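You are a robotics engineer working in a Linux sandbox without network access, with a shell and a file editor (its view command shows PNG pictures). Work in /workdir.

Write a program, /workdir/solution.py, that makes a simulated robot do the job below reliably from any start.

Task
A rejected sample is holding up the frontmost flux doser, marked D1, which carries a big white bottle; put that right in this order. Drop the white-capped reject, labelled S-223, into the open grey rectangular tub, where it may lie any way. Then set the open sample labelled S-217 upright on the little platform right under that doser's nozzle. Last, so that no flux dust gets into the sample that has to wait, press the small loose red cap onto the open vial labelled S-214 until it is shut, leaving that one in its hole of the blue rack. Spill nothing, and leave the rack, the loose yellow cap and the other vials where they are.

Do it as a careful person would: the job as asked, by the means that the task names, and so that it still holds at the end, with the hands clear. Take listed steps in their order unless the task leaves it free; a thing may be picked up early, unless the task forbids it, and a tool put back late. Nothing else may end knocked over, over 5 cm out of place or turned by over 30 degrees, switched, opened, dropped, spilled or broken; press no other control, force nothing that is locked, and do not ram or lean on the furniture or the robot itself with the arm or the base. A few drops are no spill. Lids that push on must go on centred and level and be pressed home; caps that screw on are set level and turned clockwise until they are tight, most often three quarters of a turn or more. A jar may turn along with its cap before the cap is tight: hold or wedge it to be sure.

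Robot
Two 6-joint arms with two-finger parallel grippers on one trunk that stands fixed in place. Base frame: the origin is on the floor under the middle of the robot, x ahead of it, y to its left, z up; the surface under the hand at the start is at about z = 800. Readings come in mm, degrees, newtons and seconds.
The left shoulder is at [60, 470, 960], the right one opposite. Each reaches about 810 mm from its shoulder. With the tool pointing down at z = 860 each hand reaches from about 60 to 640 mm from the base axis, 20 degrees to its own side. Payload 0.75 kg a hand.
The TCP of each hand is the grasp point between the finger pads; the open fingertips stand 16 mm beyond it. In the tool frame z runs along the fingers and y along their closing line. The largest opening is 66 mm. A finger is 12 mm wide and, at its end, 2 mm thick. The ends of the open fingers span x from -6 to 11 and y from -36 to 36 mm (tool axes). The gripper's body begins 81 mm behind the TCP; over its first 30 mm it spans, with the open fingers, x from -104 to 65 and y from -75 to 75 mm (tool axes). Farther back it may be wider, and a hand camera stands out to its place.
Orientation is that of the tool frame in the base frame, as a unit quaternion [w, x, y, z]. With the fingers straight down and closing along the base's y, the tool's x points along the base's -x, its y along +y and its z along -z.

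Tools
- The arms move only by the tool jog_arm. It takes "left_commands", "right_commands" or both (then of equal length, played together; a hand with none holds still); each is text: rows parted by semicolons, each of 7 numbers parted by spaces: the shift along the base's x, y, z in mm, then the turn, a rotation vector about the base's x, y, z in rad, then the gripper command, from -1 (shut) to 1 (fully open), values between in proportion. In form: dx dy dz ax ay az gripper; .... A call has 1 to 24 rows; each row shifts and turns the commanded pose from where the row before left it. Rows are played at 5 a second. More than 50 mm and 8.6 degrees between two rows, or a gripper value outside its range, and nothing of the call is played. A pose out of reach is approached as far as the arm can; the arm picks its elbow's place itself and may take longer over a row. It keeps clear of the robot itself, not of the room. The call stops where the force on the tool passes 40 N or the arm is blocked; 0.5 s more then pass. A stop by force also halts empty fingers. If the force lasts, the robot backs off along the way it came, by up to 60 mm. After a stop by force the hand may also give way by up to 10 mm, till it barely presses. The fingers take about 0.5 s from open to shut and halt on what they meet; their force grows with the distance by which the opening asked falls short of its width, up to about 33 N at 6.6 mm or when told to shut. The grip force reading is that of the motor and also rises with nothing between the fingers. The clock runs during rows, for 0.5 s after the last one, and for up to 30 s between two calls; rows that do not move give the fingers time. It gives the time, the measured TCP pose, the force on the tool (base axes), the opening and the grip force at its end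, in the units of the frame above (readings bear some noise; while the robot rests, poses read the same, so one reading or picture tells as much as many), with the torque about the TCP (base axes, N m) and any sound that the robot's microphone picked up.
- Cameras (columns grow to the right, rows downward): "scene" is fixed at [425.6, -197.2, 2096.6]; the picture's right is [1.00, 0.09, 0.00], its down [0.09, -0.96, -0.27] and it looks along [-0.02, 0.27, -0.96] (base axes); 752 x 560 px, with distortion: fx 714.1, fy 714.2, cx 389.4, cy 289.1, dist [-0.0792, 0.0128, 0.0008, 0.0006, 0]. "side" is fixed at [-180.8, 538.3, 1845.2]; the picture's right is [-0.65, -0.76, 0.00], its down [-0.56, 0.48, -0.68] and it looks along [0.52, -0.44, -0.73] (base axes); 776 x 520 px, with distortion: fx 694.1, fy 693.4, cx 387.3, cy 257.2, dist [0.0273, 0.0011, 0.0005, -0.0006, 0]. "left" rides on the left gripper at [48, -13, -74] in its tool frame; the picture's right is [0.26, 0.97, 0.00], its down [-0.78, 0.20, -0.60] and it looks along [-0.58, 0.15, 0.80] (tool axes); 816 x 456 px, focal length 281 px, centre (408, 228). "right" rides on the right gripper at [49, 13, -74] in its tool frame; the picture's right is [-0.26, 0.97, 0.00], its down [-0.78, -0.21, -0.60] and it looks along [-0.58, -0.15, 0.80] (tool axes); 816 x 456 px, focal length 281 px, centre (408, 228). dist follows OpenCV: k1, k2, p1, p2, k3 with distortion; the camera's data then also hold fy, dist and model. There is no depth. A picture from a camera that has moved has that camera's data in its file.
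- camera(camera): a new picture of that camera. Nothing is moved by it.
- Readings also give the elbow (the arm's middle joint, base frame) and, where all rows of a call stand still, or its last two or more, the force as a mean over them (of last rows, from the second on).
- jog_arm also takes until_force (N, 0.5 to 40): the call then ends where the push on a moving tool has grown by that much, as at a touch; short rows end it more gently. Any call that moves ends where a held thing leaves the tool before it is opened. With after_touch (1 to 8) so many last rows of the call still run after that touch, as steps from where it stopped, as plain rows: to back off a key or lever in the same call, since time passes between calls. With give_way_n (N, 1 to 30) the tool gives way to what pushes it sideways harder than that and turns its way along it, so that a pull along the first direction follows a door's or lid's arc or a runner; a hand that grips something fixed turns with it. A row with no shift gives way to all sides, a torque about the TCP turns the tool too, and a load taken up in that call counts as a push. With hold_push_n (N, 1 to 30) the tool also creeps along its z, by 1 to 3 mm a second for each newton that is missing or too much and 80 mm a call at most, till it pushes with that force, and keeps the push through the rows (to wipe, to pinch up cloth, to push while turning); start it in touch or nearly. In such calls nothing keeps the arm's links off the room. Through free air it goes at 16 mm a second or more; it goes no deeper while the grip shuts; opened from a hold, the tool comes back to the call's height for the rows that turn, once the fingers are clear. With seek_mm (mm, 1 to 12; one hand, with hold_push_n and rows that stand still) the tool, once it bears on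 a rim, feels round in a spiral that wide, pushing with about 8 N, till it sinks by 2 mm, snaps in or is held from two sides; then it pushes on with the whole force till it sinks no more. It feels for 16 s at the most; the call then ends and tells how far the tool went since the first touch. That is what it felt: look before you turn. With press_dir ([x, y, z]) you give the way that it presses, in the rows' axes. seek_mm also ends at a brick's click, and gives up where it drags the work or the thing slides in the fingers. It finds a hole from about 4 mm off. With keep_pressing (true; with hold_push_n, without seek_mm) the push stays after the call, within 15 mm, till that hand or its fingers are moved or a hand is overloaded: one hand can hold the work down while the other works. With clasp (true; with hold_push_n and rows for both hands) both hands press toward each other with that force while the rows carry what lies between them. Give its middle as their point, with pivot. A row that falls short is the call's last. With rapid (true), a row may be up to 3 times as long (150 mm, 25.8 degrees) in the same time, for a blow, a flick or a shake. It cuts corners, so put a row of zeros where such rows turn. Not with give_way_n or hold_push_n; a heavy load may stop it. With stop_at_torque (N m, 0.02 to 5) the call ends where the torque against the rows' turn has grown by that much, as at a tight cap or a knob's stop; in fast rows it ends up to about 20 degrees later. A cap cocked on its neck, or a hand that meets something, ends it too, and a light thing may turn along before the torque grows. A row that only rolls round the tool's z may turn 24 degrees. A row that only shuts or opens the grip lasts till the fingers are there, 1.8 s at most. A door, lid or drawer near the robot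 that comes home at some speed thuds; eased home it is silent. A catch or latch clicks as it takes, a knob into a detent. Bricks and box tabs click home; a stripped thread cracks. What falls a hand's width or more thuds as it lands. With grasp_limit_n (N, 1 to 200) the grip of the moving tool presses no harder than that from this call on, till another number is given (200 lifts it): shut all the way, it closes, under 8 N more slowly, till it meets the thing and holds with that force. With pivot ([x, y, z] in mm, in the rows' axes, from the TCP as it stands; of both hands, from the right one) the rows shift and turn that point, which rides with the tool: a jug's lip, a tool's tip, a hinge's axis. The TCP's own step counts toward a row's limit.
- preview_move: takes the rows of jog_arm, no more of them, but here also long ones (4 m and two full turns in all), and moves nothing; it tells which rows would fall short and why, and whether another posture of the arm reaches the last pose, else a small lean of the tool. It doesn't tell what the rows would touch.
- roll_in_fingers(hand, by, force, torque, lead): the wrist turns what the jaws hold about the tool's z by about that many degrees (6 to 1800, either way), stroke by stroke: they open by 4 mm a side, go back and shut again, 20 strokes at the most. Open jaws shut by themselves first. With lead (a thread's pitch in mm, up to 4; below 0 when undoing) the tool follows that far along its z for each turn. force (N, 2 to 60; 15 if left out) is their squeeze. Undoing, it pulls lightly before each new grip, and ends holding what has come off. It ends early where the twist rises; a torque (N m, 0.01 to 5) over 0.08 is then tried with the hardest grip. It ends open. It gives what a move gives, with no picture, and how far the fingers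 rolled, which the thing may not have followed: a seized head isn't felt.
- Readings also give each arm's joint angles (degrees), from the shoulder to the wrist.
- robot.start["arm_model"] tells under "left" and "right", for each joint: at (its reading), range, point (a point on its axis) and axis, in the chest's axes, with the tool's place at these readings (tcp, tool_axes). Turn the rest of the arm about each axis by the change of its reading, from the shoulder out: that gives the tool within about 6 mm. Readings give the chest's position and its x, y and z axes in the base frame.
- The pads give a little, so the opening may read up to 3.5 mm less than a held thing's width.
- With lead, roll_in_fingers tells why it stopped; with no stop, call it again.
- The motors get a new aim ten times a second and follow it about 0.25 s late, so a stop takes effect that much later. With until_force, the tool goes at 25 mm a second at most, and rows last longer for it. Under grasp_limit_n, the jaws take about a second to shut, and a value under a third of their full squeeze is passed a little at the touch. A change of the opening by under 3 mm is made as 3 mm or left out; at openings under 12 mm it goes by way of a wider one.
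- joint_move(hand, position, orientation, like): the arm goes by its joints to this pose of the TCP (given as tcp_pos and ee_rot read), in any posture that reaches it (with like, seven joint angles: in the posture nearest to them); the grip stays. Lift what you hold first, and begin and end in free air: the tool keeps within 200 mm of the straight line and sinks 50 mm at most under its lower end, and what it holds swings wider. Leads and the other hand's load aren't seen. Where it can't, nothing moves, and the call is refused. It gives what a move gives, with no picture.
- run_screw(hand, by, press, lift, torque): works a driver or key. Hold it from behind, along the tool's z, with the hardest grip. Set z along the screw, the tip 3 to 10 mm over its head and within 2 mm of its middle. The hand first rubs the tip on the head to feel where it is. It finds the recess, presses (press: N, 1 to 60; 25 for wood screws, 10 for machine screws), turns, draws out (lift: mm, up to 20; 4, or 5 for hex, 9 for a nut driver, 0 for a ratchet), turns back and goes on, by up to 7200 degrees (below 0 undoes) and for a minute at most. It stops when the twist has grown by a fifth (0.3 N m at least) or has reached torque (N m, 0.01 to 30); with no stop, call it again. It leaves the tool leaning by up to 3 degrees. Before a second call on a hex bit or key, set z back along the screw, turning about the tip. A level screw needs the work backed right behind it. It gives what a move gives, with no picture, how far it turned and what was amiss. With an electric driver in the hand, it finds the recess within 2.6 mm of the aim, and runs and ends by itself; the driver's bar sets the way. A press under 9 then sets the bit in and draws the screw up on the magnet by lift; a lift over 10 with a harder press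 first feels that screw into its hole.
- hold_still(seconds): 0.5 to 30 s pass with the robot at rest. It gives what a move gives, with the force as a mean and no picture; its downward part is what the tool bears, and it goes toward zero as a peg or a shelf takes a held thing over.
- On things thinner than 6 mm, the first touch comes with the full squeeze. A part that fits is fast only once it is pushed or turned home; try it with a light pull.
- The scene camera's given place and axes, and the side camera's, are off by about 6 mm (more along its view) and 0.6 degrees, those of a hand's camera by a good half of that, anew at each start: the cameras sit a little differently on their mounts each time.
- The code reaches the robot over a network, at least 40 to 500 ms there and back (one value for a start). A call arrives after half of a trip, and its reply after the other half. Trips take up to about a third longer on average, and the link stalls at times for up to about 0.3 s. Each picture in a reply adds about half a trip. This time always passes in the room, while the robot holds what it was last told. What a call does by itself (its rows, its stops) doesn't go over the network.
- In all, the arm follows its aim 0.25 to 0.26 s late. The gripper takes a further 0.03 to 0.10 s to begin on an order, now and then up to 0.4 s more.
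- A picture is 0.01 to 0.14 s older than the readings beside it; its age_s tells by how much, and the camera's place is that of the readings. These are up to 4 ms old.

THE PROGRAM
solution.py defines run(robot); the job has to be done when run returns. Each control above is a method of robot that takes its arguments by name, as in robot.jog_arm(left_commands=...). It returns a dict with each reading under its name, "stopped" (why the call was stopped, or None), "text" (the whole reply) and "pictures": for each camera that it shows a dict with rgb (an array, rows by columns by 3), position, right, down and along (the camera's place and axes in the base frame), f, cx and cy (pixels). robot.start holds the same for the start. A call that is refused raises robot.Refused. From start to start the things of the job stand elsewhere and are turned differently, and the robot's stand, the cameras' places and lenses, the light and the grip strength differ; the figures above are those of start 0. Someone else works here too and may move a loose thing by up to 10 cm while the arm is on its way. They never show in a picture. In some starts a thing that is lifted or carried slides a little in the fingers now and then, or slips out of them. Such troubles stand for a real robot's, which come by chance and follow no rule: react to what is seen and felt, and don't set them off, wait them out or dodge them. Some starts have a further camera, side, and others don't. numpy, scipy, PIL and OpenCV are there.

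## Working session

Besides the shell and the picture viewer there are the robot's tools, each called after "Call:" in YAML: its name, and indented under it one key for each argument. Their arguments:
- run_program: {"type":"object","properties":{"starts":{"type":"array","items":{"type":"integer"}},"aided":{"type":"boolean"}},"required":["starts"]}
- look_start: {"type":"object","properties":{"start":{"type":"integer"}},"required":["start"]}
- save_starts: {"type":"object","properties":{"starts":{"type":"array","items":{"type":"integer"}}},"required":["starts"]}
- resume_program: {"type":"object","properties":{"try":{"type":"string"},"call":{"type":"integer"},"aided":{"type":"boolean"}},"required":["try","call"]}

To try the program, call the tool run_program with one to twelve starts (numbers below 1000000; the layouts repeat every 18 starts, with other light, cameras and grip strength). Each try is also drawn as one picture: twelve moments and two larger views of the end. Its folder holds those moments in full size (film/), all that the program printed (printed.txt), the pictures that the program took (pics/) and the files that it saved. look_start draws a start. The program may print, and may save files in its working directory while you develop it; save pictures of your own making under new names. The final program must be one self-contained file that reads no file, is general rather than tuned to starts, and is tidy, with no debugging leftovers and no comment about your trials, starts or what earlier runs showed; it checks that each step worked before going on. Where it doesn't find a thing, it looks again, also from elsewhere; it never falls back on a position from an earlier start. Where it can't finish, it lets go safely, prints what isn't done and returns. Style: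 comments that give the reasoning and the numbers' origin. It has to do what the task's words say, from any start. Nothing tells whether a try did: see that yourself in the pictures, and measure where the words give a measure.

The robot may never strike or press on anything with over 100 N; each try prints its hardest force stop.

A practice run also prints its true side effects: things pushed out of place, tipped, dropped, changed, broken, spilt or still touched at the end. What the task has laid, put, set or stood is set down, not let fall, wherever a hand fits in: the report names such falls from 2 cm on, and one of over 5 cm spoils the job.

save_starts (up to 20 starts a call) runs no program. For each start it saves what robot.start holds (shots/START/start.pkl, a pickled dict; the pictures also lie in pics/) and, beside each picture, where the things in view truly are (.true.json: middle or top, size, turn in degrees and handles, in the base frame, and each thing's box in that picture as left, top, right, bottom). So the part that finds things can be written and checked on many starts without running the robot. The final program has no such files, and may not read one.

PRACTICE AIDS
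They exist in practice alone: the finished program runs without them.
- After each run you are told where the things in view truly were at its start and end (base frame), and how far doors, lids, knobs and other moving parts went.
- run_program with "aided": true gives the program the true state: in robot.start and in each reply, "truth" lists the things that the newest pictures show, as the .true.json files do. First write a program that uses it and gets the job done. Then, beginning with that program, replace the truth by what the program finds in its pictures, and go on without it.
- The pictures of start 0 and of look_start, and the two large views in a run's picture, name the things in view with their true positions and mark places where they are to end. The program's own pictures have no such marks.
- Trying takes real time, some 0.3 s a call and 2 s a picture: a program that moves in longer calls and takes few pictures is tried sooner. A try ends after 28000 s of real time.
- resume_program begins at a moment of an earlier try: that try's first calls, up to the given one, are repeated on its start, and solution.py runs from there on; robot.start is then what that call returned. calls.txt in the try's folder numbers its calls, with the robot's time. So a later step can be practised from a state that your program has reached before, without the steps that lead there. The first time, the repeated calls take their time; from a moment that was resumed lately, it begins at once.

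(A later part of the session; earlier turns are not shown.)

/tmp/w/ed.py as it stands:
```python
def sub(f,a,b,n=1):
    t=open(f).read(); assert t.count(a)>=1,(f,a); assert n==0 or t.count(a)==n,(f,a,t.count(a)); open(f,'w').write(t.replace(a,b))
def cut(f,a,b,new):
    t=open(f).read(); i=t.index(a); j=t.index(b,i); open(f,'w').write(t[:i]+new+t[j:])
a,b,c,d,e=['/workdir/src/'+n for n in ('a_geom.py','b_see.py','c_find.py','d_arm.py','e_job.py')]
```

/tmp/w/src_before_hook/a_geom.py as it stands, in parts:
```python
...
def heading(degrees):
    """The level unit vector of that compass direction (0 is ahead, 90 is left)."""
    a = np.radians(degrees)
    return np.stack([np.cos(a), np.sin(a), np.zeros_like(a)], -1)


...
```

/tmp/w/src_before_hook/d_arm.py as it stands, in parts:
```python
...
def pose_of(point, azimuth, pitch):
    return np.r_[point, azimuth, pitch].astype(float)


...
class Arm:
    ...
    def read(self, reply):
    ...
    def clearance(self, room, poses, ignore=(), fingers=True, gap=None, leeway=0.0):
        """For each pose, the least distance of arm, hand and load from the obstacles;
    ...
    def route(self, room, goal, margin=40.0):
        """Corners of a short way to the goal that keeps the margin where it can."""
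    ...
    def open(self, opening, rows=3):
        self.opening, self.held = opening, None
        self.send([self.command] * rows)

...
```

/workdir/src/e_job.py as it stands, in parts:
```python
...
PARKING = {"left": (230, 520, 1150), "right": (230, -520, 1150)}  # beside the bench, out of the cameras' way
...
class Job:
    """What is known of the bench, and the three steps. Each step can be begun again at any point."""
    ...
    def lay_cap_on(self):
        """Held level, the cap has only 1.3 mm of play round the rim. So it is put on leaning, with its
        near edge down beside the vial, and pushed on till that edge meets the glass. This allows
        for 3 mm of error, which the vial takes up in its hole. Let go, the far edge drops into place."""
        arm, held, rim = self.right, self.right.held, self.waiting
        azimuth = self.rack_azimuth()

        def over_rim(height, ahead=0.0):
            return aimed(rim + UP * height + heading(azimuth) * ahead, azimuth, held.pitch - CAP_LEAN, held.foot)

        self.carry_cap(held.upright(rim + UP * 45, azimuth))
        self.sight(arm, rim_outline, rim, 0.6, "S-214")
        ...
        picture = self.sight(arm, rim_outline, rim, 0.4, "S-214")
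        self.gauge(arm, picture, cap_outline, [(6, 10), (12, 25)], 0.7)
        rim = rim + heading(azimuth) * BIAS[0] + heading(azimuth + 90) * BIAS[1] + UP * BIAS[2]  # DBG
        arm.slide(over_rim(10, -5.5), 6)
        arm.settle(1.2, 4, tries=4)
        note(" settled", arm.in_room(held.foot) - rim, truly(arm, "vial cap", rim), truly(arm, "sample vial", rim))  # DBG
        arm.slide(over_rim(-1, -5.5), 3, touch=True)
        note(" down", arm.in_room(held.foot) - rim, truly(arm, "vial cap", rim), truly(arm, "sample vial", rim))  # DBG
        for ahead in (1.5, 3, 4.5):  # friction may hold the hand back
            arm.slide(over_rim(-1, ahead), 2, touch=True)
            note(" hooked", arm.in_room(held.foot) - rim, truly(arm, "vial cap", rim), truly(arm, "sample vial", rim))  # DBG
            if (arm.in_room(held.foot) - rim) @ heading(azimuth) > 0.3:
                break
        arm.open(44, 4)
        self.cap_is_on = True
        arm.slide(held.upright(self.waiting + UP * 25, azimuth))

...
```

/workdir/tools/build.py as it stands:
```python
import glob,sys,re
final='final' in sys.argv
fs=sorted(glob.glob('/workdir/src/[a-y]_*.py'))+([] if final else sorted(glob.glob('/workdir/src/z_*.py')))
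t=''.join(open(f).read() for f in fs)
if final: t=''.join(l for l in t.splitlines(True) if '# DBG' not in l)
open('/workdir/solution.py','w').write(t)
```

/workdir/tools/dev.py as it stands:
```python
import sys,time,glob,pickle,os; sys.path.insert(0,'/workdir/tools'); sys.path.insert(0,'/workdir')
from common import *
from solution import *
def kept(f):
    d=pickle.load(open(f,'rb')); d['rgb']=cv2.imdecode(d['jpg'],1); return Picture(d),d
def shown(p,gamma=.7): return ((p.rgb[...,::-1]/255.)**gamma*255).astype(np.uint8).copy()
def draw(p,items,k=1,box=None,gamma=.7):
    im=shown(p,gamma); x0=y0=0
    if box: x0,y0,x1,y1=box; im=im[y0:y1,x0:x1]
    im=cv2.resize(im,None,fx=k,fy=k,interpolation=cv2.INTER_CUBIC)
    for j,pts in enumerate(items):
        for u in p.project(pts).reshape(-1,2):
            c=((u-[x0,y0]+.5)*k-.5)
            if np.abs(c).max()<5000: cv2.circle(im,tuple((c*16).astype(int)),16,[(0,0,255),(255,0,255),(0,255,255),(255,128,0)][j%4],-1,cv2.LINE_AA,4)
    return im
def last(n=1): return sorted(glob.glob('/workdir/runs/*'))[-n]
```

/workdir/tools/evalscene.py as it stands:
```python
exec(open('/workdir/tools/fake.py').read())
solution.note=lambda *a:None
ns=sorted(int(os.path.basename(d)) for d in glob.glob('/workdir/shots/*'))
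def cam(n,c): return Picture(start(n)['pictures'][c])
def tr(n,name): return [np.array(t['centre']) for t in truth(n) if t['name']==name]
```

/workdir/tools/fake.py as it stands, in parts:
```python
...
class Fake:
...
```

Call:
run_program:
  starts: [333003,320010,313005,331001]
  aided: true

```text
start 333003: the program ran to its end; ended at 554 s after 290 calls; force stops 0; side effects: sample/cap is still touched; picture: runs/056_start333003/film.png
truly, at the start (base frame, mm): rejected sample vial middle [706.0, 220.0, 1026.0], turned -90.0 degrees; reject tub middle [350.0, -71.0, 856.0], turned -57.0 degrees; sample vial middle [401.0, 72.0, 831.0], turned -36.0 degrees; first doser stand top [706.0, 220.0, 995.0], turned -90.0 degrees; sample vial middle [546.0, -272.0, 835.0], turned -90.0 degrees; front mixer cup middle [482.0, 333.0, 1206.0], turned to 0.0 degrees (shut 0.0, open 360.0); front mixer clamp middle [471.0, 334.0, 1268.0], turned to 0.0 degrees (shut 0.0, open 155.0); vial cap middle [350.0, -170.0, 804.0], turned -90.0 degrees; rear mixer button middle [529.0, -174.0, 856.0], slid to -0.0 (shut 0.0, open 4.0); front mixer button middle [529.0, -126.0, 856.0], slid to -0.0 (shut 0.0, open 4.0); dose button middle [529.0, -78.0, 856.0], slid to -0.0 (shut 0.0, open 4.0)
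truly, at the end (base frame, mm): rejected sample vial middle [706.0, 220.0, 1026.0], turned -90.0 degrees; reject tub middle [350.0, -71.0, 856.0], turned -57.0 degrees; sample vial middle [401.0, 72.0, 831.0], turned -36.0 degrees; first doser stand top [706.0, 220.0, 995.0], turned -90.0 degrees; sample vial middle [549.0, -267.0, 835.0], turned -108.0 degrees; vial cap middle [549.0, -267.0, 867.0], turned -64.0 degrees; blank vial middle [592.0, -271.0, 835.0], turned -92.0 degrees; blank vial middle [591.0, -313.0, 835.0], turned -92.0 degrees; vial cap middle [547.0, -353.0, 865.0], turned -92.0 degrees; small vial rack middle [569.0, -333.0, 821.0], turned -92.0 degrees; dosed sample vial middle [547.0, -353.0, 835.0], turned -92.0 degrees; rear mixer button middle [529.0, -174.0, 856.0], slid to -0.0 (shut 0.0, open 4.0); emergency stop button middle [610.0, -170.0, 874.0], slid to 0.0 (shut 0.0, open 8.0); front mixer button middle [529.0, -126.0, 856.0], slid to -0.0 (shut 0.0, open 4.0); steel sample cup middle [695.0, -290.0, 820.0], turned -90.0 degrees; dose button middle [529.0, -78.0, 856.0], slid to -0.0 (shut 0.0, open 4.0)
truly, parts that move: front mixer cup turns from 0 (shut) to 360 (open) degrees: 0 at the start, 0 to 0 on the way, 0 at the end; front mixer clamp turns from 0 (shut) to 155 (open) degrees: 0 at the start, 0 to 0 on the way, 0 at the end; rear mixer button slides from 0 (shut) to 4 (open) mm: -0 at the start, -0 to -0 on the way, -0 at the end; front mixer button slides from 0 (shut) to 4 (open) mm: -0 at the start, -0 to -0 on the way, -0 at the end; dose button slides from 0 (shut) to 4 (open) mm: -0 at the start, -0 to -0 on the way, -0 at the end; emergency stop button slides from 0 (shut) to 8 (open) mm: 0 at the start, 0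 to 0 on the way, 0 at the end; grams dial turns from 0 (shut) to 100 (open) degrees: 0 at the start, 0 to 0 on the way, 0 at the end; vial drawer slides from 0 (shut) to 400 (open) mm: 0 at the start, 0 to 0 on the way, 0 at the end
(0, 0, 0) True ([546.0, -272.0, 866.0], 0) ([546.0, -272.0, 835.0], 0)
(-2, 0, 0) False ([547.0, -273.0, 868.0], 9) ([548.0, -272.0, 835.0], 0)
(2.5, 0, 0) True ([551.0, -269.0, 866.0], 0) ([551.0, -270.0, 835.0], 0)
(0, 2, 1) True ([549.0, -269.0, 866.0], 0) ([548.0, -269.0, 835.0], 0)
(0, -2, -1) True ([549.0, -269.0, 866.0], 0) ([549.0, -269.0, 835.0], 0)
(0, 0, 0) True ([550.0, -267.0, 866.0], 0) ([551.0, -268.0, 835.0], 0)

start 320010: the program ran to its end; ended at 561 s after 286 calls; force stops 0; side effects: sample/cap is still touched; picture: runs/056_start320010/film.png
truly, at the start (base frame, mm): rejected sample vial middle [706.0, 320.0, 1026.0], turned -90.0 degrees; reject tub middle [413.0, 68.0, 856.0], turned 31.0 degrees; sample vial middle [323.0, 181.0, 831.0], turned 127.0 degrees; first doser stand top [706.0, 320.0, 995.0], turned -90.0 degrees; sample vial middle [430.0, -172.0, 835.0], turned -90.0 degrees; front mixer cup middle [481.0, 433.0, 1206.0], turned to 0.0 degrees (shut 0.0, open 360.0); front mixer clamp middle [471.0, 434.0, 1268.0], turned to 0.0 degrees (shut 0.0, open 155.0); front clamp shoe middle [471.0, 453.0, 1273.0], slid to -0.0 (shut 0.0, open 4.0); jar lid middle [444.0, -475.0, 859.0], turned -90.0 degrees; jar lid middle [444.0, -390.0, 859.0], turned -90.0 degrees; limestone jar middle [444.0, -475.0, 831.0], turned -90.0 degrees; iron ore jar middle [444.0, -390.0, 831.0], turned -90.0 degrees; vial cap middle [430.0, -256.0, 865.0], turned -90.0 degrees; vial cap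 middle [350.0, -300.0, 804.0], turned -90.0 degrees; dosed sample vial middle [430.0, -256.0, 835.0], turned -90.0 degrees; sample spoon middle [479.0, -565.0, 807.0], turned 0.0 degrees
truly, at the end (base frame, mm): rejected sample vial middle [706.0, 320.0, 1026.0], turned -90.0 degrees; reject tub middle [413.0, 68.0, 856.0], turned 31.0 degrees; sample vial middle [323.0, 181.0, 831.0], turned 127.0 degrees; first doser stand top [706.0, 320.0, 995.0], turned -90.0 degrees; sample vial middle [431.0, -173.0, 835.0], turned -91.0 degrees; vial cap middle [431.0, -173.0, 866.0], turned -133.0 degrees; blank vial middle [474.0, -172.0, 835.0], turned -91.0 degrees; blank vial middle [473.0, -214.0, 835.0], turned -91.0 degrees; vial cap middle [431.0, -255.0, 865.0], turned -91.0 degrees; small vial rack middle [452.0, -235.0, 821.0], turned -91.0 degrees; dosed sample vial middle [431.0, -255.0, 835.0], turned -91.0 degrees; rear mixer button middle [529.0, -74.0, 856.0], slid to -0.0 (shut 0.0, open 4.0); steel sample cup middle [579.0, -190.0, 820.0], turned -90.0 degrees; vial cap middle [350.0, -300.0, 804.0], turned -90.0 degrees; front mixer button middle [529.0, -26.0, 856.0], slid to -0.0 (shut 0.0, open 4.0); emergency stop button middle [610.0, -70.0, 874.0], slid to 0.0 (shut 0.0, open 8.0)
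truly, parts that move: front mixer cup turns from 0 (shut) to 360 (open) degrees: 0 at the start, 0 to 0 on the way, 0 at the end; front mixer clamp turns from 0 (shut) to 155 (open) degrees: 0 at the start, 0 to 0 on the way, 0 at the end; front clamp shoe slides from 0 (shut) to 4 (open) mm: -0 at the start, -0 to -0 on the way, -0 at the end; rear mixer button slides from 0 (shut) to 4 (open) mm: -0 at the start, -0 to -0 on the way, -0 at the end; front mixer button slides from 0 (shut) to 4 (open) mm: -0 at the start, -0 to -0 on the way, -0 at the end; emergency stop button slides from 0 (shut) to 8 (open) mm: 0 at the start, 0 to 0 on the way, 0 at the end; dose button slides from 0 (shut) to 4 (open) mm: -0 at the start, -0 to -0 on the way, -0 at the end; grams dial turns from 0 (shut) to 100 (open) degrees: 0 at the start, 0 to 0 on the way, 0 at the end
(0, 0, 0) True ([430.0, -172.0, 866.0], 0) ([430.0, -172.0, 835.0], 0)
(-2, 0, 0) False ([427.0, -172.0, 869.0], 9) ([430.0, -173.0, 835.0], 0)
(2.5, 0, 0) True ([433.0, -172.0, 866.0], 0) ([433.0, -172.0, 835.0], 0)
(0, 2, 1) True ([432.0, -172.0, 866.0], 0) ([432.0, -172.0, 835.0], 0)
(0, -2, -1) True ([432.0, -171.0, 866.0], 0) ([432.0, -171.0, 835.0], 0)
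(0, 0, 0) True ([431.0, -172.0, 866.0], 0) ([431.0, -173.0, 835.0], 0)

start 313005: the program ran to its end; ended at 717 s after 342 calls; force stops 0; side effects: sample/cap is still touched; picture: runs/056_start313005/film.png
truly, at the start (base frame, mm): rejected sample vial middle [706.0, 220.0, 1026.0], turned -90.0 degrees; reject tub middle [350.0, -71.0, 856.0], turned -57.0 degrees; sample vial middle [401.0, 72.0, 831.0], turned -36.0 degrees; first doser stand top [706.0, 220.0, 995.0], turned -90.0 degrees; sample vial middle [546.0, -272.0, 835.0], turned -90.0 degrees; front mixer cup middle [481.0, 333.0, 1206.0], turned to 0.0 degrees (shut 0.0, open 360.0); front clamp shoe middle [471.0, 353.0, 1273.0], slid to -0.0 (shut 0.0, open 4.0); front mixer clamp middle [471.0, 334.0, 1268.0], turned to 0.0 degrees (shut 0.0, open 155.0); vial cap middle [350.0, -170.0, 804.0], turned -90.0 degrees; rear mixer button middle [529.0, -174.0, 856.0], slid to -0.0 (shut 0.0, open 4.0); front mixer button middle [529.0, -126.0, 856.0], slid to -0.0 (shut 0.0, open 4.0); dose button middle [529.0, -78.0, 856.0], slid to -0.0 (shut 0.0, open 4.0)
truly, at the end (base frame, mm): rejected sample vial middle [706.0, 220.0, 1026.0], turned -90.0 degrees; reject tub middle [350.0, -71.0, 856.0], turned -57.0 degrees; sample vial middle [401.0, 72.0, 831.0], turned -36.0 degrees; first doser stand top [706.0, 220.0, 995.0], turned -90.0 degrees; sample vial middle [549.0, -271.0, 835.0], turned -101.0 degrees; vial cap middle [549.0, -270.0, 866.0], turned 117.0 degrees; blank vial middle [591.0, -271.0, 835.0], turned -91.0 degrees; blank vial middle [590.0, -313.0, 835.0], turned -91.0 degrees; vial cap middle [547.0, -354.0, 865.0], turned -91.0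 degrees; small vial rack middle [569.0, -334.0, 821.0], turned -91.0 degrees; dosed sample vial middle [547.0, -354.0, 835.0], turned -91.0 degrees; rear mixer button middle [529.0, -174.0, 856.0], slid to -0.0 (shut 0.0, open 4.0); emergency stop button middle [610.0, -170.0, 874.0], slid to 0.0 (shut 0.0, open 8.0); front mixer button middle [529.0, -126.0, 856.0], slid to -0.0 (shut 0.0, open 4.0); steel sample cup middle [695.0, -290.0, 820.0], turned -90.0 degrees; dose button middle [529.0, -78.0, 856.0], slid to -0.0 (shut 0.0, open 4.0)
truly, parts that move: front mixer cup turns from 0 (shut) to 360 (open) degrees: 0 at the start, 0 to 0 on the way, 0 at the end; front clamp shoe slides from 0 (shut) to 4 (open) mm: -0 at the start, -0 to -0 on the way, -0 at the end; front mixer clamp turns from 0 (shut) to 155 (open) degrees: 0 at the start, 0 to 0 on the way, 0 at the end; rear mixer button slides from 0 (shut) to 4 (open) mm: -0 at the start, -0 to -0 on the way, -0 at the end; front mixer button slides from 0 (shut) to 4 (open) mm: -0 at the start, -0 to -0 on the way, -0 at the end; dose button slides from 0 (shut) to 4 (open) mm: -0 at the start, -0 to -0 on the way, -0 at the end; emergency stop button slides from 0 (shut) to 8 (open) mm: 0 at the start, 0 to 0 on the way, 0 at the end; grams dial turns from 0 (shut) to 100 (open) degrees: 0 at the start, 0 to 0 on the way, 0 at the end
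(0, 0, 0) True ([548.0, -272.0, 866.0], 0) ([548.0, -272.0, 835.0], 0)
(-2, 0, 0) True ([547.0, -272.0, 866.0], 0) ([547.0, -272.0, 835.0], 0)
(2.5, 0, 0) True ([549.0, -270.0, 866.0], 0) ([549.0, -270.0, 835.0], 0)
(0, 2, 1) False ([548.0, -267.0, 869.0], 9) ([550.0, -269.0, 835.0], 0)
(0, -2, -1) True ([550.0, -269.0, 866.0], 0) ([550.0, -269.0, 835.0], 0)
(0, 0, 0) True ([549.0, -270.0, 866.0], 0) ([549.0, -270.0, 835.0], 0)

start 331001: the program ran to its end; ended at 776 s after 354 calls; force stops 0; side effects: sample/cap is still touched; picture: runs/056_start331001/film.png
truly, at the start (base frame, mm): rejected sample vial middle [706.0, 220.0, 1026.0], turned -90.0 degrees; reject tub middle [297.0, -37.0, 856.0], turned 2.0 degrees; sample vial middle [360.0, 84.0, 831.0], turned 149.0 degrees; first doser stand top [706.0, 220.0, 995.0], turned -90.0 degrees; sample vial middle [471.0, -272.0, 835.0], turned -90.0 degrees; front mixer cup middle [481.0, 333.0, 1206.0], turned to 0.0 degrees (shut 0.0, open 360.0); front clamp shoe middle [471.0, 353.0, 1273.0], slid to -0.0 (shut 0.0, open 4.0); front mixer clamp middle [471.0, 334.0, 1268.0], turned to 0.0 degrees (shut 0.0, open 155.0); vial cap middle [350.0, -170.0, 804.0], turned -90.0 degrees; vial cap middle [471.0, -356.0, 865.0], turned -90.0 degrees; rear mixer button middle [529.0, -174.0, 856.0], slid to -0.0 (shut 0.0, open 4.0); front mixer button middle [529.0, -126.0, 856.0], slid to -0.0 (shut 0.0, open 4.0); dose button middle [529.0, -78.0, 856.0], slid to -0.0 (shut 0.0, open 4.0); blank vial middle [513.0, -272.0, 835.0], turned -90.0 degrees; dosed sample vial middle [471.0, -356.0, 835.0], turned -90.0 degrees
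truly, at the end (base frame, mm): rejected sample vial middle [706.0, 220.0, 1026.0], turned -90.0 degrees; reject tub middle [297.0, -37.0, 856.0], turned 2.0 degrees; sample vial middle [360.0, 84.0, 831.0], turned 149.0 degrees; first doser stand top [706.0, 220.0, 995.0], turned -90.0 degrees; sample vial middle [477.0, -268.0, 835.0], turned -113.0 degrees; vial cap middle [476.0, -267.0, 867.0], turned -132.0 degrees; blank vial middle [519.0, -272.0, 835.0], turned -92.0 degrees; blank vial middle [517.0, -314.0, 835.0], turned -92.0 degrees; vial cap middle [474.0, -354.0, 865.0], turned -92.0 degrees; small vial rack middle [495.0, -334.0, 821.0], turned -92.0 degrees; dosed sample vial middle [474.0, -354.0, 835.0], turned -92.0 degrees; rear mixer button middle [529.0, -174.0, 856.0], slid to -0.0 (shut 0.0, open 4.0); front mixer button middle [529.0, -126.0, 856.0], slid to -0.0 (shut 0.0, open 4.0); steel sample cup middle [620.0, -290.0, 820.0], turned -90.0 degrees; emergency stop button middle [610.0, -170.0, 874.0], slid to 0.0 (shut 0.0, open 8.0); vial cap middle [350.0, -400.0, 804.0], turned -90.0 degrees
truly, parts that move: front mixer cup turns from 0 (shut) to 360 (open) degrees: 0 at the start, 0 to 0 on the way, 0 at the end; front clamp shoe slides from 0 (shut) to 4 (open) mm: -0 at the start, -0 to -0 on the way, -0 at the end; front mixer clamp turns from 0 (shut) to 155 (open) degrees: 0 at the start, 0 to 0 on the way, 0 at the end; rear mixer button slides from 0 (shut) to 4 (open) mm: -0 at the start, -0 to -0 on the way, -0 at the end; front mixer button slides from 0 (shut) to 4 (open) mm: -0 at the start, -0 to -0 on the way, -0 at the end; dose button slides from 0 (shut) to 4 (open) mm: -0 at the start, -0 to -0 on the way, -0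 at the end; emergency stop button slides from 0 (shut) to 8 (open) mm: 0 at the start, 0 to 0 on the way, 0 at the end; grams dial turns from 0 (shut) to 100 (open) degrees: 0 at the start, 0 to 0 on the way, 0 at the end
(0, 0, 0) True ([471.0, -272.0, 866.0], 0) ([471.0, -272.0, 835.0], 0)
(-2, 0, 0) True ([473.0, -272.0, 866.0], 0) ([473.0, -272.0, 835.0], 0)
(2.5, 0, 0) True ([476.0, -270.0, 866.0], 0) ([476.0, -270.0, 835.0], 0)
(0, 2, 1) True ([475.0, -271.0, 866.0], 0) ([475.0, -271.0, 835.0], 0)
(0, -2, -1) True ([477.0, -271.0, 866.0], 0) ([477.0, -271.0, 835.0], 0)
(0, 0, 0) True ([479.0, -270.0, 866.0], 0) ([479.0, -270.0, 835.0], 0)
```

```bash
cd /workdir && grep -hE "AGAIN|stopped|REFUSED" runs/055_*/notes.txt runs/056_*/notes.txt | cut -c5-60 | sort | uniq -c; for d in runs/055_* runs/056_*; do grep -E "watch" $d/notes.txt | awk '{printf "%s ", $5} END {print ""}' | tr ' ' '\n' | sort -n | tail -4 | tr '\n' ' '; echo $d; done; cat > /tmp/w/e3.py <<'EOF'
exec(open('/tmp/w/ed.py').read())
sub(e,'for ahead in (1.5, 3, 4.5):','for ahead in (2.3, 3.5, 5):')
sub(e,'@ heading(azimuth) > 0.3:','@ heading(azimuth) > 1.2:')
sub(e,'''        for 3 mm of error, which the vial takes up in its hole. Let go''','''        for 3 mm of error, as the vial gives way in its hole. Let go''')
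EOF
python3 /tmp/w/e3.py; python3 tools/build.py; python3 - <<'EOF'
from PIL import Image
import glob
fs=sorted(glob.glob('/workdir/runs/055_start330000/film/*'))
print(len(fs), fs[:3])
EOF
grep -m6 follow runs/055_start330000/notes.txt
```

```text
      1 AGAIN the red cap slides out of the fingers 65.90 34.90
      2 AGAIN the red cap slides out of the fingers 65.90 35.20
      2 AGAIN the red cap slides out of the fingers 66.00 35.40
1.0 1.0 1.0 1.1 runs/055_start330000
0.8 0.8 0.9 1.1 runs/055_start341011
0.8 1.6 1.8 3.4 runs/056_start313005
0.6 0.7 0.7 0.9 runs/056_start320010
1.1 1.7 2.0 2.7 runs/056_start331001
0.7 0.8 0.9 1.0 runs/056_start333003
12 ['/workdir/runs/055_start330000/film/00_0s.png', '/workdir/runs/055_start330000/film/01_34s.png', '/workdir/runs/055_start330000/film/02_59s.png']
  7     follow left [ 371.6  459.9 1464.7   -1.9   -0.3] err [-3.6 -0.3 -0.9] F [6.6 0.3 0.5] gap 65.90
 12     follow left [ 230.  520. 1150.    0.   90.] err [0.1 1.9 3. ] F [-0.6  0.3  2.5] gap 65.90
 14     follow right [ 230. -520. 1150.    0.   90.] err [0.2 0.2 0.5] F [12.  -1.6  9.2] gap 65.90
 22     follow right [ 421.1 -178.1  967.4   44.9   65. ] err [-2.  -1.8 -0.4] F [-12.8  -8.4  -1.1] gap 56.00
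 27     follow right [341.6 -75.7 886.4  15.   65. ] err [-0.7 -0.1 -2.6] F [ -6.1 -14.4   0.7] gap 56.00
 30     follow right [341.6 -75.7 838.4  15.   65. ] err [ 0.   1.1 -0.4] F [2.4 2.7 5.8] gap 56.00
```

```bash
cd /workdir && df -h . | tail -1; du -sh shots runs; ls tools; cat tools/fake.py
```

```text
/dev/vda        252G  8.1G   74G  10% /
793M	shots
5.6G	runs
ba.py
build.py
calseat.py
cams.pkl
common.py
crop.py
dev.py
evalall.py
evalscene.py
fake.py
fitcup.py
fitfinger.py
fittub.py
getfix.py
kin.py
log.py
manh.py
margins.py
mont.py
pnp.py
sh.sh
summ.py
trimlog.py
wire.py
exec(open('/workdir/tools/dev.py').read())
import solution
solution.keep=lambda *a,**k:None
class Fake:
    def __init__(s,n): s.start=start(n)
    def camera(s,camera): return s.start
```

Call:
save_starts:
  starts: [400000,400001,400002,400003,400004,400005,400006,400007,400008,400009,400010,400011,400012,400013,400014,400015,400016,400017,400018,400019]

```text
shots/400000: start.pkl, pics/000_scene.true.json, pics/000_right.true.json, pics/000_left.true.json, pics/000_side.true.json
shots/400001: start.pkl, pics/000_scene.true.json, pics/000_right.true.json, pics/000_left.true.json, pics/000_side.true.json
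shots/400002: start.pkl, pics/000_scene.true.json, pics/000_right.true.json, pics/000_left.true.json, pics/000_side.true.json
shots/400003: start.pkl, pics/000_scene.true.json, pics/000_right.true.json, pics/000_left.true.json, pics/000_side.true.json
shots/400004: start.pkl, pics/000_scene.true.json, pics/000_right.true.json, pics/000_left.true.json, pics/000_side.true.json
shots/400005: start.pkl, pics/000_scene.true.json, pics/000_right.true.json, pics/000_left.true.json, pics/000_side.true.json
shots/400006: start.pkl, pics/000_scene.true.json, pics/000_right.true.json, pics/000_left.true.json, pics/000_side.true.json
shots/400007: start.pkl, pics/000_scene.true.json, pics/000_right.true.json, pics/000_left.true.json, pics/000_side.true.json
shots/400008: start.pkl, pics/000_scene.true.json, pics/000_right.true.json, pics/000_left.true.json, pics/000_side.true.json
shots/400009: start.pkl, pics/000_scene.true.json, pics/000_right.true.json, pics/000_left.true.json, pics/000_side.true.json
shots/400010: start.pkl, pics/000_scene.true.json, pics/000_right.true.json, pics/000_left.true.json, pics/000_side.true.json
shots/400011: start.pkl, pics/000_scene.true.json, pics/000_right.true.json, pics/000_left.true.json, pics/000_side.true.json
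shots/400012: start.pkl, pics/000_scene.true.json, pics/000_right.true.json, pics/000_left.true.json, pics/000_side.true.json
shots/400013: start.pkl, pics/000_scene.true.json, pics/000_right.true.json, pics/000_left.true.json, pics/000_side.true.json
shots/400014: start.pkl, pics/000_scene.true.json, pics/000_right.true.json, pics/000_left.true.json, pics/000_side.true.json
shots/400015: start.pkl, pics/000_scene.true.json, pics/000_right.true.json, pics/000_left.true.json, pics/000_side.true.json
shots/400016: start.pkl, pics/000_scene.true.json, pics/000_right.true.json, pics/000_left.true.json, pics/000_side.true.json
shots/400017: start.pkl, pics/000_scene.true.json, pics/000_right.true.json, pics/000_left.true.json, pics/000_side.true.json
shots/400018: start.pkl, pics/000_scene.true.json, pics/000_right.true.json, pics/000_left.true.json, pics/000_side.true.json
shots/400019: start.pkl, pics/000_scene.true.json, pics/000_right.true.json, pics/000_left.true.json, pics/000_side.true.json
```

Call:
save_starts:
  starts: [400020,400021,400022,400023,400024,400025,400026,400027,400028,400029,400030,400031,400032,400033,400034,400035,400036,400037,400038,400039]

```text
shots/400020: start.pkl, pics/000_scene.true.json, pics/000_right.true.json, pics/000_left.true.json, pics/000_side.true.json
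shots/400021: start.pkl, pics/000_scene.true.json, pics/000_right.true.json, pics/000_left.true.json, pics/000_side.true.json
shots/400022: start.pkl, pics/000_scene.true.json, pics/000_right.true.json, pics/000_left.true.json, pics/000_side.true.json
shots/400023: start.pkl, pics/000_scene.true.json, pics/000_right.true.json, pics/000_left.true.json, pics/000_side.true.json
shots/400024: start.pkl, pics/000_scene.true.json, pics/000_right.true.json, pics/000_left.true.json, pics/000_side.true.json
shots/400025: start.pkl, pics/000_scene.true.json, pics/000_right.true.json, pics/000_left.true.json, pics/000_side.true.json
shots/400026: start.pkl, pics/000_scene.true.json, pics/000_right.true.json, pics/000_left.true.json, pics/000_side.true.json
shots/400027: start.pkl, pics/000_scene.true.json, pics/000_right.true.json, pics/000_left.true.json, pics/000_side.true.json
shots/400028: start.pkl, pics/000_scene.true.json, pics/000_right.true.json, pics/000_left.true.json, pics/000_side.true.json
shots/400029: start.pkl, pics/000_scene.true.json, pics/000_right.true.json, pics/000_left.true.json, pics/000_side.true.json
shots/400030: start.pkl, pics/000_scene.true.json, pics/000_right.true.json, pics/000_left.true.json, pics/000_side.true.json
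shots/400031: start.pkl, pics/000_scene.true.json, pics/000_right.true.json, pics/000_left.true.json, pics/000_side.true.json
shots/400032: start.pkl, pics/000_scene.true.json, pics/000_right.true.json, pics/000_left.true.json, pics/000_side.true.json
shots/400033: start.pkl, pics/000_scene.true.json, pics/000_right.true.json, pics/000_left.true.json, pics/000_side.true.json
shots/400034: start.pkl, pics/000_scene.true.json, pics/000_right.true.json, pics/000_left.true.json, pics/000_side.true.json
shots/400035: start.pkl, pics/000_scene.true.json, pics/000_right.true.json, pics/000_left.true.json, pics/000_side.true.json
shots/400036: start.pkl, pics/000_scene.true.json, pics/000_right.true.json, pics/000_left.true.json, pics/000_side.true.json
shots/400037: start.pkl, pics/000_scene.true.json, pics/000_right.true.json, pics/000_left.true.json, pics/000_side.true.json
shots/400038: start.pkl, pics/000_scene.true.json, pics/000_right.true.json, pics/000_left.true.json, pics/000_side.true.json
shots/400039: start.pkl, pics/000_scene.true.json, pics/000_right.true.json, pics/000_left.true.json, pics/000_side.true.json
```

Call:
save_starts:
  starts: [400040,400041,400042,400043,400044,400045,400046,400047,400048,400049,400050,400051,400052,400053,400054,400055,400056,400057,400058,400059]

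```text
shots/400040: start.pkl, pics/000_scene.true.json, pics/000_right.true.json, pics/000_left.true.json, pics/000_side.true.json
shots/400041: start.pkl, pics/000_scene.true.json, pics/000_right.true.json, pics/000_left.true.json, pics/000_side.true.json
shots/400042: start.pkl, pics/000_scene.true.json, pics/000_right.true.json, pics/000_left.true.json, pics/000_side.true.json
shots/400043: start.pkl, pics/000_scene.true.json, pics/000_right.true.json, pics/000_left.true.json, pics/000_side.true.json
shots/400044: start.pkl, pics/000_scene.true.json, pics/000_right.true.json, pics/000_left.true.json, pics/000_side.true.json
shots/400045: start.pkl, pics/000_scene.true.json, pics/000_right.true.json, pics/000_left.true.json, pics/000_side.true.json
shots/400046: start.pkl, pics/000_scene.true.json, pics/000_right.true.json, pics/000_left.true.json, pics/000_side.true.json
shots/400047: start.pkl, pics/000_scene.true.json, pics/000_right.true.json, pics/000_left.true.json, pics/000_side.true.json
shots/400048: start.pkl, pics/000_scene.true.json, pics/000_right.true.json, pics/000_left.true.json, pics/000_side.true.json
shots/400049: start.pkl, pics/000_scene.true.json, pics/000_right.true.json, pics/000_left.true.json, pics/000_side.true.json
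shots/400050: start.pkl, pics/000_scene.true.json, pics/000_right.true.json, pics/000_left.true.json, pics/000_side.true.json
shots/400051: start.pkl, pics/000_scene.true.json, pics/000_right.true.json, pics/000_left.true.json, pics/000_side.true.json
shots/400052: start.pkl, pics/000_scene.true.json, pics/000_right.true.json, pics/000_left.true.json, pics/000_side.true.json
shots/400053: start.pkl, pics/000_scene.true.json, pics/000_right.true.json, pics/000_left.true.json, pics/000_side.true.json
shots/400054: start.pkl, pics/000_scene.true.json, pics/000_right.true.json, pics/000_left.true.json, pics/000_side.true.json
shots/400055: start.pkl, pics/000_scene.true.json, pics/000_right.true.json, pics/000_left.true.json, pics/000_side.true.json
shots/400056: start.pkl, pics/000_scene.true.json, pics/000_right.true.json, pics/000_left.true.json, pics/000_side.true.json
shots/400057: start.pkl, pics/000_scene.true.json, pics/000_right.true.json, pics/000_left.true.json, pics/000_side.true.json
shots/400058: start.pkl, pics/000_scene.true.json, pics/000_right.true.json, pics/000_left.true.json, pics/000_side.true.json
shots/400059: start.pkl, pics/000_scene.true.json, pics/000_right.true.json, pics/000_left.true.json, pics/000_side.true.json
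```

Call:
save_starts:
  starts: [400060,400061,400062,400063,400064,400065,400066,400067,400068,400069,400070,400071,400072,400073,400074,400075,400076,400077,400078,400079]

```text
shots/400060: start.pkl, pics/000_scene.true.json, pics/000_right.true.json, pics/000_left.true.json, pics/000_side.true.json
shots/400061: start.pkl, pics/000_scene.true.json, pics/000_right.true.json, pics/000_left.true.json, pics/000_side.true.json
shots/400062: start.pkl, pics/000_scene.true.json, pics/000_right.true.json, pics/000_left.true.json, pics/000_side.true.json
shots/400063: start.pkl, pics/000_scene.true.json, pics/000_right.true.json, pics/000_left.true.json, pics/000_side.true.json
shots/400064: start.pkl, pics/000_scene.true.json, pics/000_right.true.json, pics/000_left.true.json, pics/000_side.true.json
shots/400065: start.pkl, pics/000_scene.true.json, pics/000_right.true.json, pics/000_left.true.json, pics/000_side.true.json
shots/400066: start.pkl, pics/000_scene.true.json, pics/000_right.true.json, pics/000_left.true.json, pics/000_side.true.json
shots/400067: start.pkl, pics/000_scene.true.json, pics/000_right.true.json, pics/000_left.true.json, pics/000_side.true.json
shots/400068: start.pkl, pics/000_scene.true.json, pics/000_right.true.json, pics/000_left.true.json, pics/000_side.true.json
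shots/400069: start.pkl, pics/000_scene.true.json, pics/000_right.true.json, pics/000_left.true.json, pics/000_side.true.json
shots/400070: start.pkl, pics/000_scene.true.json, pics/000_right.true.json, pics/000_left.true.json, pics/000_side.true.json
shots/400071: start.pkl, pics/000_scene.true.json, pics/000_right.true.json, pics/000_left.true.json, pics/000_side.true.json
shots/400072: start.pkl, pics/000_scene.true.json, pics/000_right.true.json, pics/000_left.true.json, pics/000_side.true.json
shots/400073: start.pkl, pics/000_scene.true.json, pics/000_right.true.json, pics/000_left.true.json, pics/000_side.true.json
shots/400074: start.pkl, pics/000_scene.true.json, pics/000_right.true.json, pics/000_left.true.json, pics/000_side.true.json
shots/400075: start.pkl, pics/000_scene.true.json, pics/000_right.true.json, pics/000_left.true.json, pics/000_side.true.json
shots/400076: start.pkl, pics/000_scene.true.json, pics/000_right.true.json, pics/000_left.true.json, pics/000_side.true.json
shots/400077: start.pkl, pics/000_scene.true.json, pics/000_right.true.json, pics/000_left.true.json, pics/000_side.true.json
shots/400078: start.pkl, pics/000_scene.true.json, pics/000_right.true.json, pics/000_left.true.json, pics/000_side.true.json
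shots/400079: start.pkl, pics/000_scene.true.json, pics/000_right.true.json, pics/000_left.true.json, pics/000_side.true.json
```

```bash
cd /tmp/w && cat /workdir/tools/evalall.py | head -50; cat > s2.py <<'EOF'
exec(open('/workdir/tools/evalscene.py').read())
np.set_printoptions(precision=0,suppress=True,linewidth=200)
import collections
poses=collections.defaultdict(list)
for n in [n for n in ns if n>=330000]:
    j=Job(Fake(n))
    if j.machine is None: print(n,'no machine'); continue
    for a in (j.left,j.right):
        p=a.here
        poses[(a.hand,)+tuple(int(v) for v in np.round(p/[20,40,20,20,20])*[20,40,20,20,20])].append(n)
        if a.way_out:
            print(n,a.hand,'draws back',p, a.clearance(j.room,p[None],leeway=np.inf)); continue
        try:
            r=a.route(j.room,pose_of(PARKING[a.hand],0,90))
            if len(r)>2: print(n,a.hand,'corners',len(r))
        except Stuck as e: print(n,e,p)
for k,v in sorted(poses.items()): print(k,len(v),v[:2])
EOF
timeout 550 python3 s2.py
```

```text
exec(open('/workdir/tools/evalscene.py').read())
cv2.setNumThreads(1)
c=sys.argv[2] if len(sys.argv)>2 else 'scene'
for n in ns[int(sys.argv[1])::2]:
    j=Job(Fake(n)); p=j.machine.adopt(cam(n,c))
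    T=truth(n); g=lambda name:[np.array(t['centre']) for t in T if t['name']==name]
    sc=find_tub(p,j.machine.bench_places(3,TUB_H,25))[0]
    ok=[j.spot_tub(p),j.spot_rack(p),j.spot_waiting(p),j.spot_sample(p),j.spot_cap(p)]
    err=[]
    for got,name,cond in ((j.tub,'reject tub',lambda t:1),(j.sample,'sample vial',lambda t:t[2]<833),(j.waiting,'sample vial',lambda t:833<t[2]<900)):
        t=[t for t in g(name) if cond(t)]
        err.append((got-t[0])[:2] if got is not None and t else np.array([np.nan]*2))
    err=np.array(err); sp=np.nanmax(np.linalg.norm(err-np.nanmedian(err,0),axis=1))
    if not all(ok) or sp>5 or sc<0.8: print(n,n%18,'%.2f'%sc,np.array(ok,int),err.ravel())
330000 left draws back [ 471.  457. 1465.   -2.   -0.] [-41.]
400022 left draws back [ 300.  470. 1158.   -0.   90.] [-8.]
400044 left draws back [ 300.  470. 1159.    0.   90.] [-5.]
400077 left draws back [ 301.  470. 1158.    0.   90.] [-2.]
('left', 180, 720, 1200, 0, 100) 3 [400034, 400052]
('left', 200, 680, 1200, 0, 100) 4 [400015, 400033]
('left', 220, 680, 1200, 0, 80) 2 [400043, 400079]
('left', 220, 680, 1200, 0, 100) 1 [400007]
('left', 240, 640, 1200, 0, 100) 1 [400023]
('left', 240, 680, 1200, 0, 80) 3 [400032, 400062]
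('left', 240, 680, 1200, 0, 100) 5 [400002, 400042]
('left', 240, 680, 1220, 0, 80) 1 [400014]
('left', 280, 320, 1200, 0, 100) 1 [400016]
('left', 280, 640, 1260, 0, 80) 1 [400026]
('left', 300, 480, 1160, 0, 100) 56 [400000, 400001]
('left', 320, 400, 1200, -60, 100) 1 [400056]
('left', 360, 640, 1380, 0, 40) 1 [400058]
('left', 480, 440, 1460, 0, 0) 1 [330000]
('right', 240, -160, 1200, 0, 100) 2 [400064, 400072]
('right', 260, -240, 1220, 0, 100) 2 [400028, 400046]
('right', 260, -160, 1200, 0, 100) 3 [400039, 400045]
('right', 280, -200, 1200, 0, 100) 2 [400013, 400071]
('right', 300, -480, 1160, 0, 100) 65 [330000, 400000]
('right', 300, -200, 1200, 0, 100) 7 [400010, 400017]
```

```bash
cd /tmp/w && sed 's/for n in ns\[int(sys.argv\[1\])::2\]/for n in [n for n in ns if n>=400000][int(sys.argv[1])::2]/' /workdir/tools/evalall.py > ea.py && (timeout 560 python3 ea.py 0 > o0.txt & timeout 560 python3 ea.py 1 > o1.txt; wait); cat o0.txt o1.txt | cut -c1-110
```

```text
Traceback (most recent call last):
  File "/tmp/w/ea.py", line 7, in <module>
    sc=find_tub(p,j.machine.bench_places(3,TUB_H,25))[0]
       ~~~~~~~~^^^^^^^^^^^^^^^^^^^^^^^^^^^^^^^^^^^^^^
TypeError: find_tub() missing 1 required positional argument: 'filled'
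Traceback (most recent call last):
  File "/tmp/w/ea.py", line 7, in <module>
    sc=find_tub(p,j.machine.bench_places(3,TUB_H,25))[0]
       ~~~~~~~~^^^^^^^^^^^^^^^^^^^^^^^^^^^^^^^^^^^^^^
TypeError: find_tub() missing 1 required positional argument: 'filled'
```

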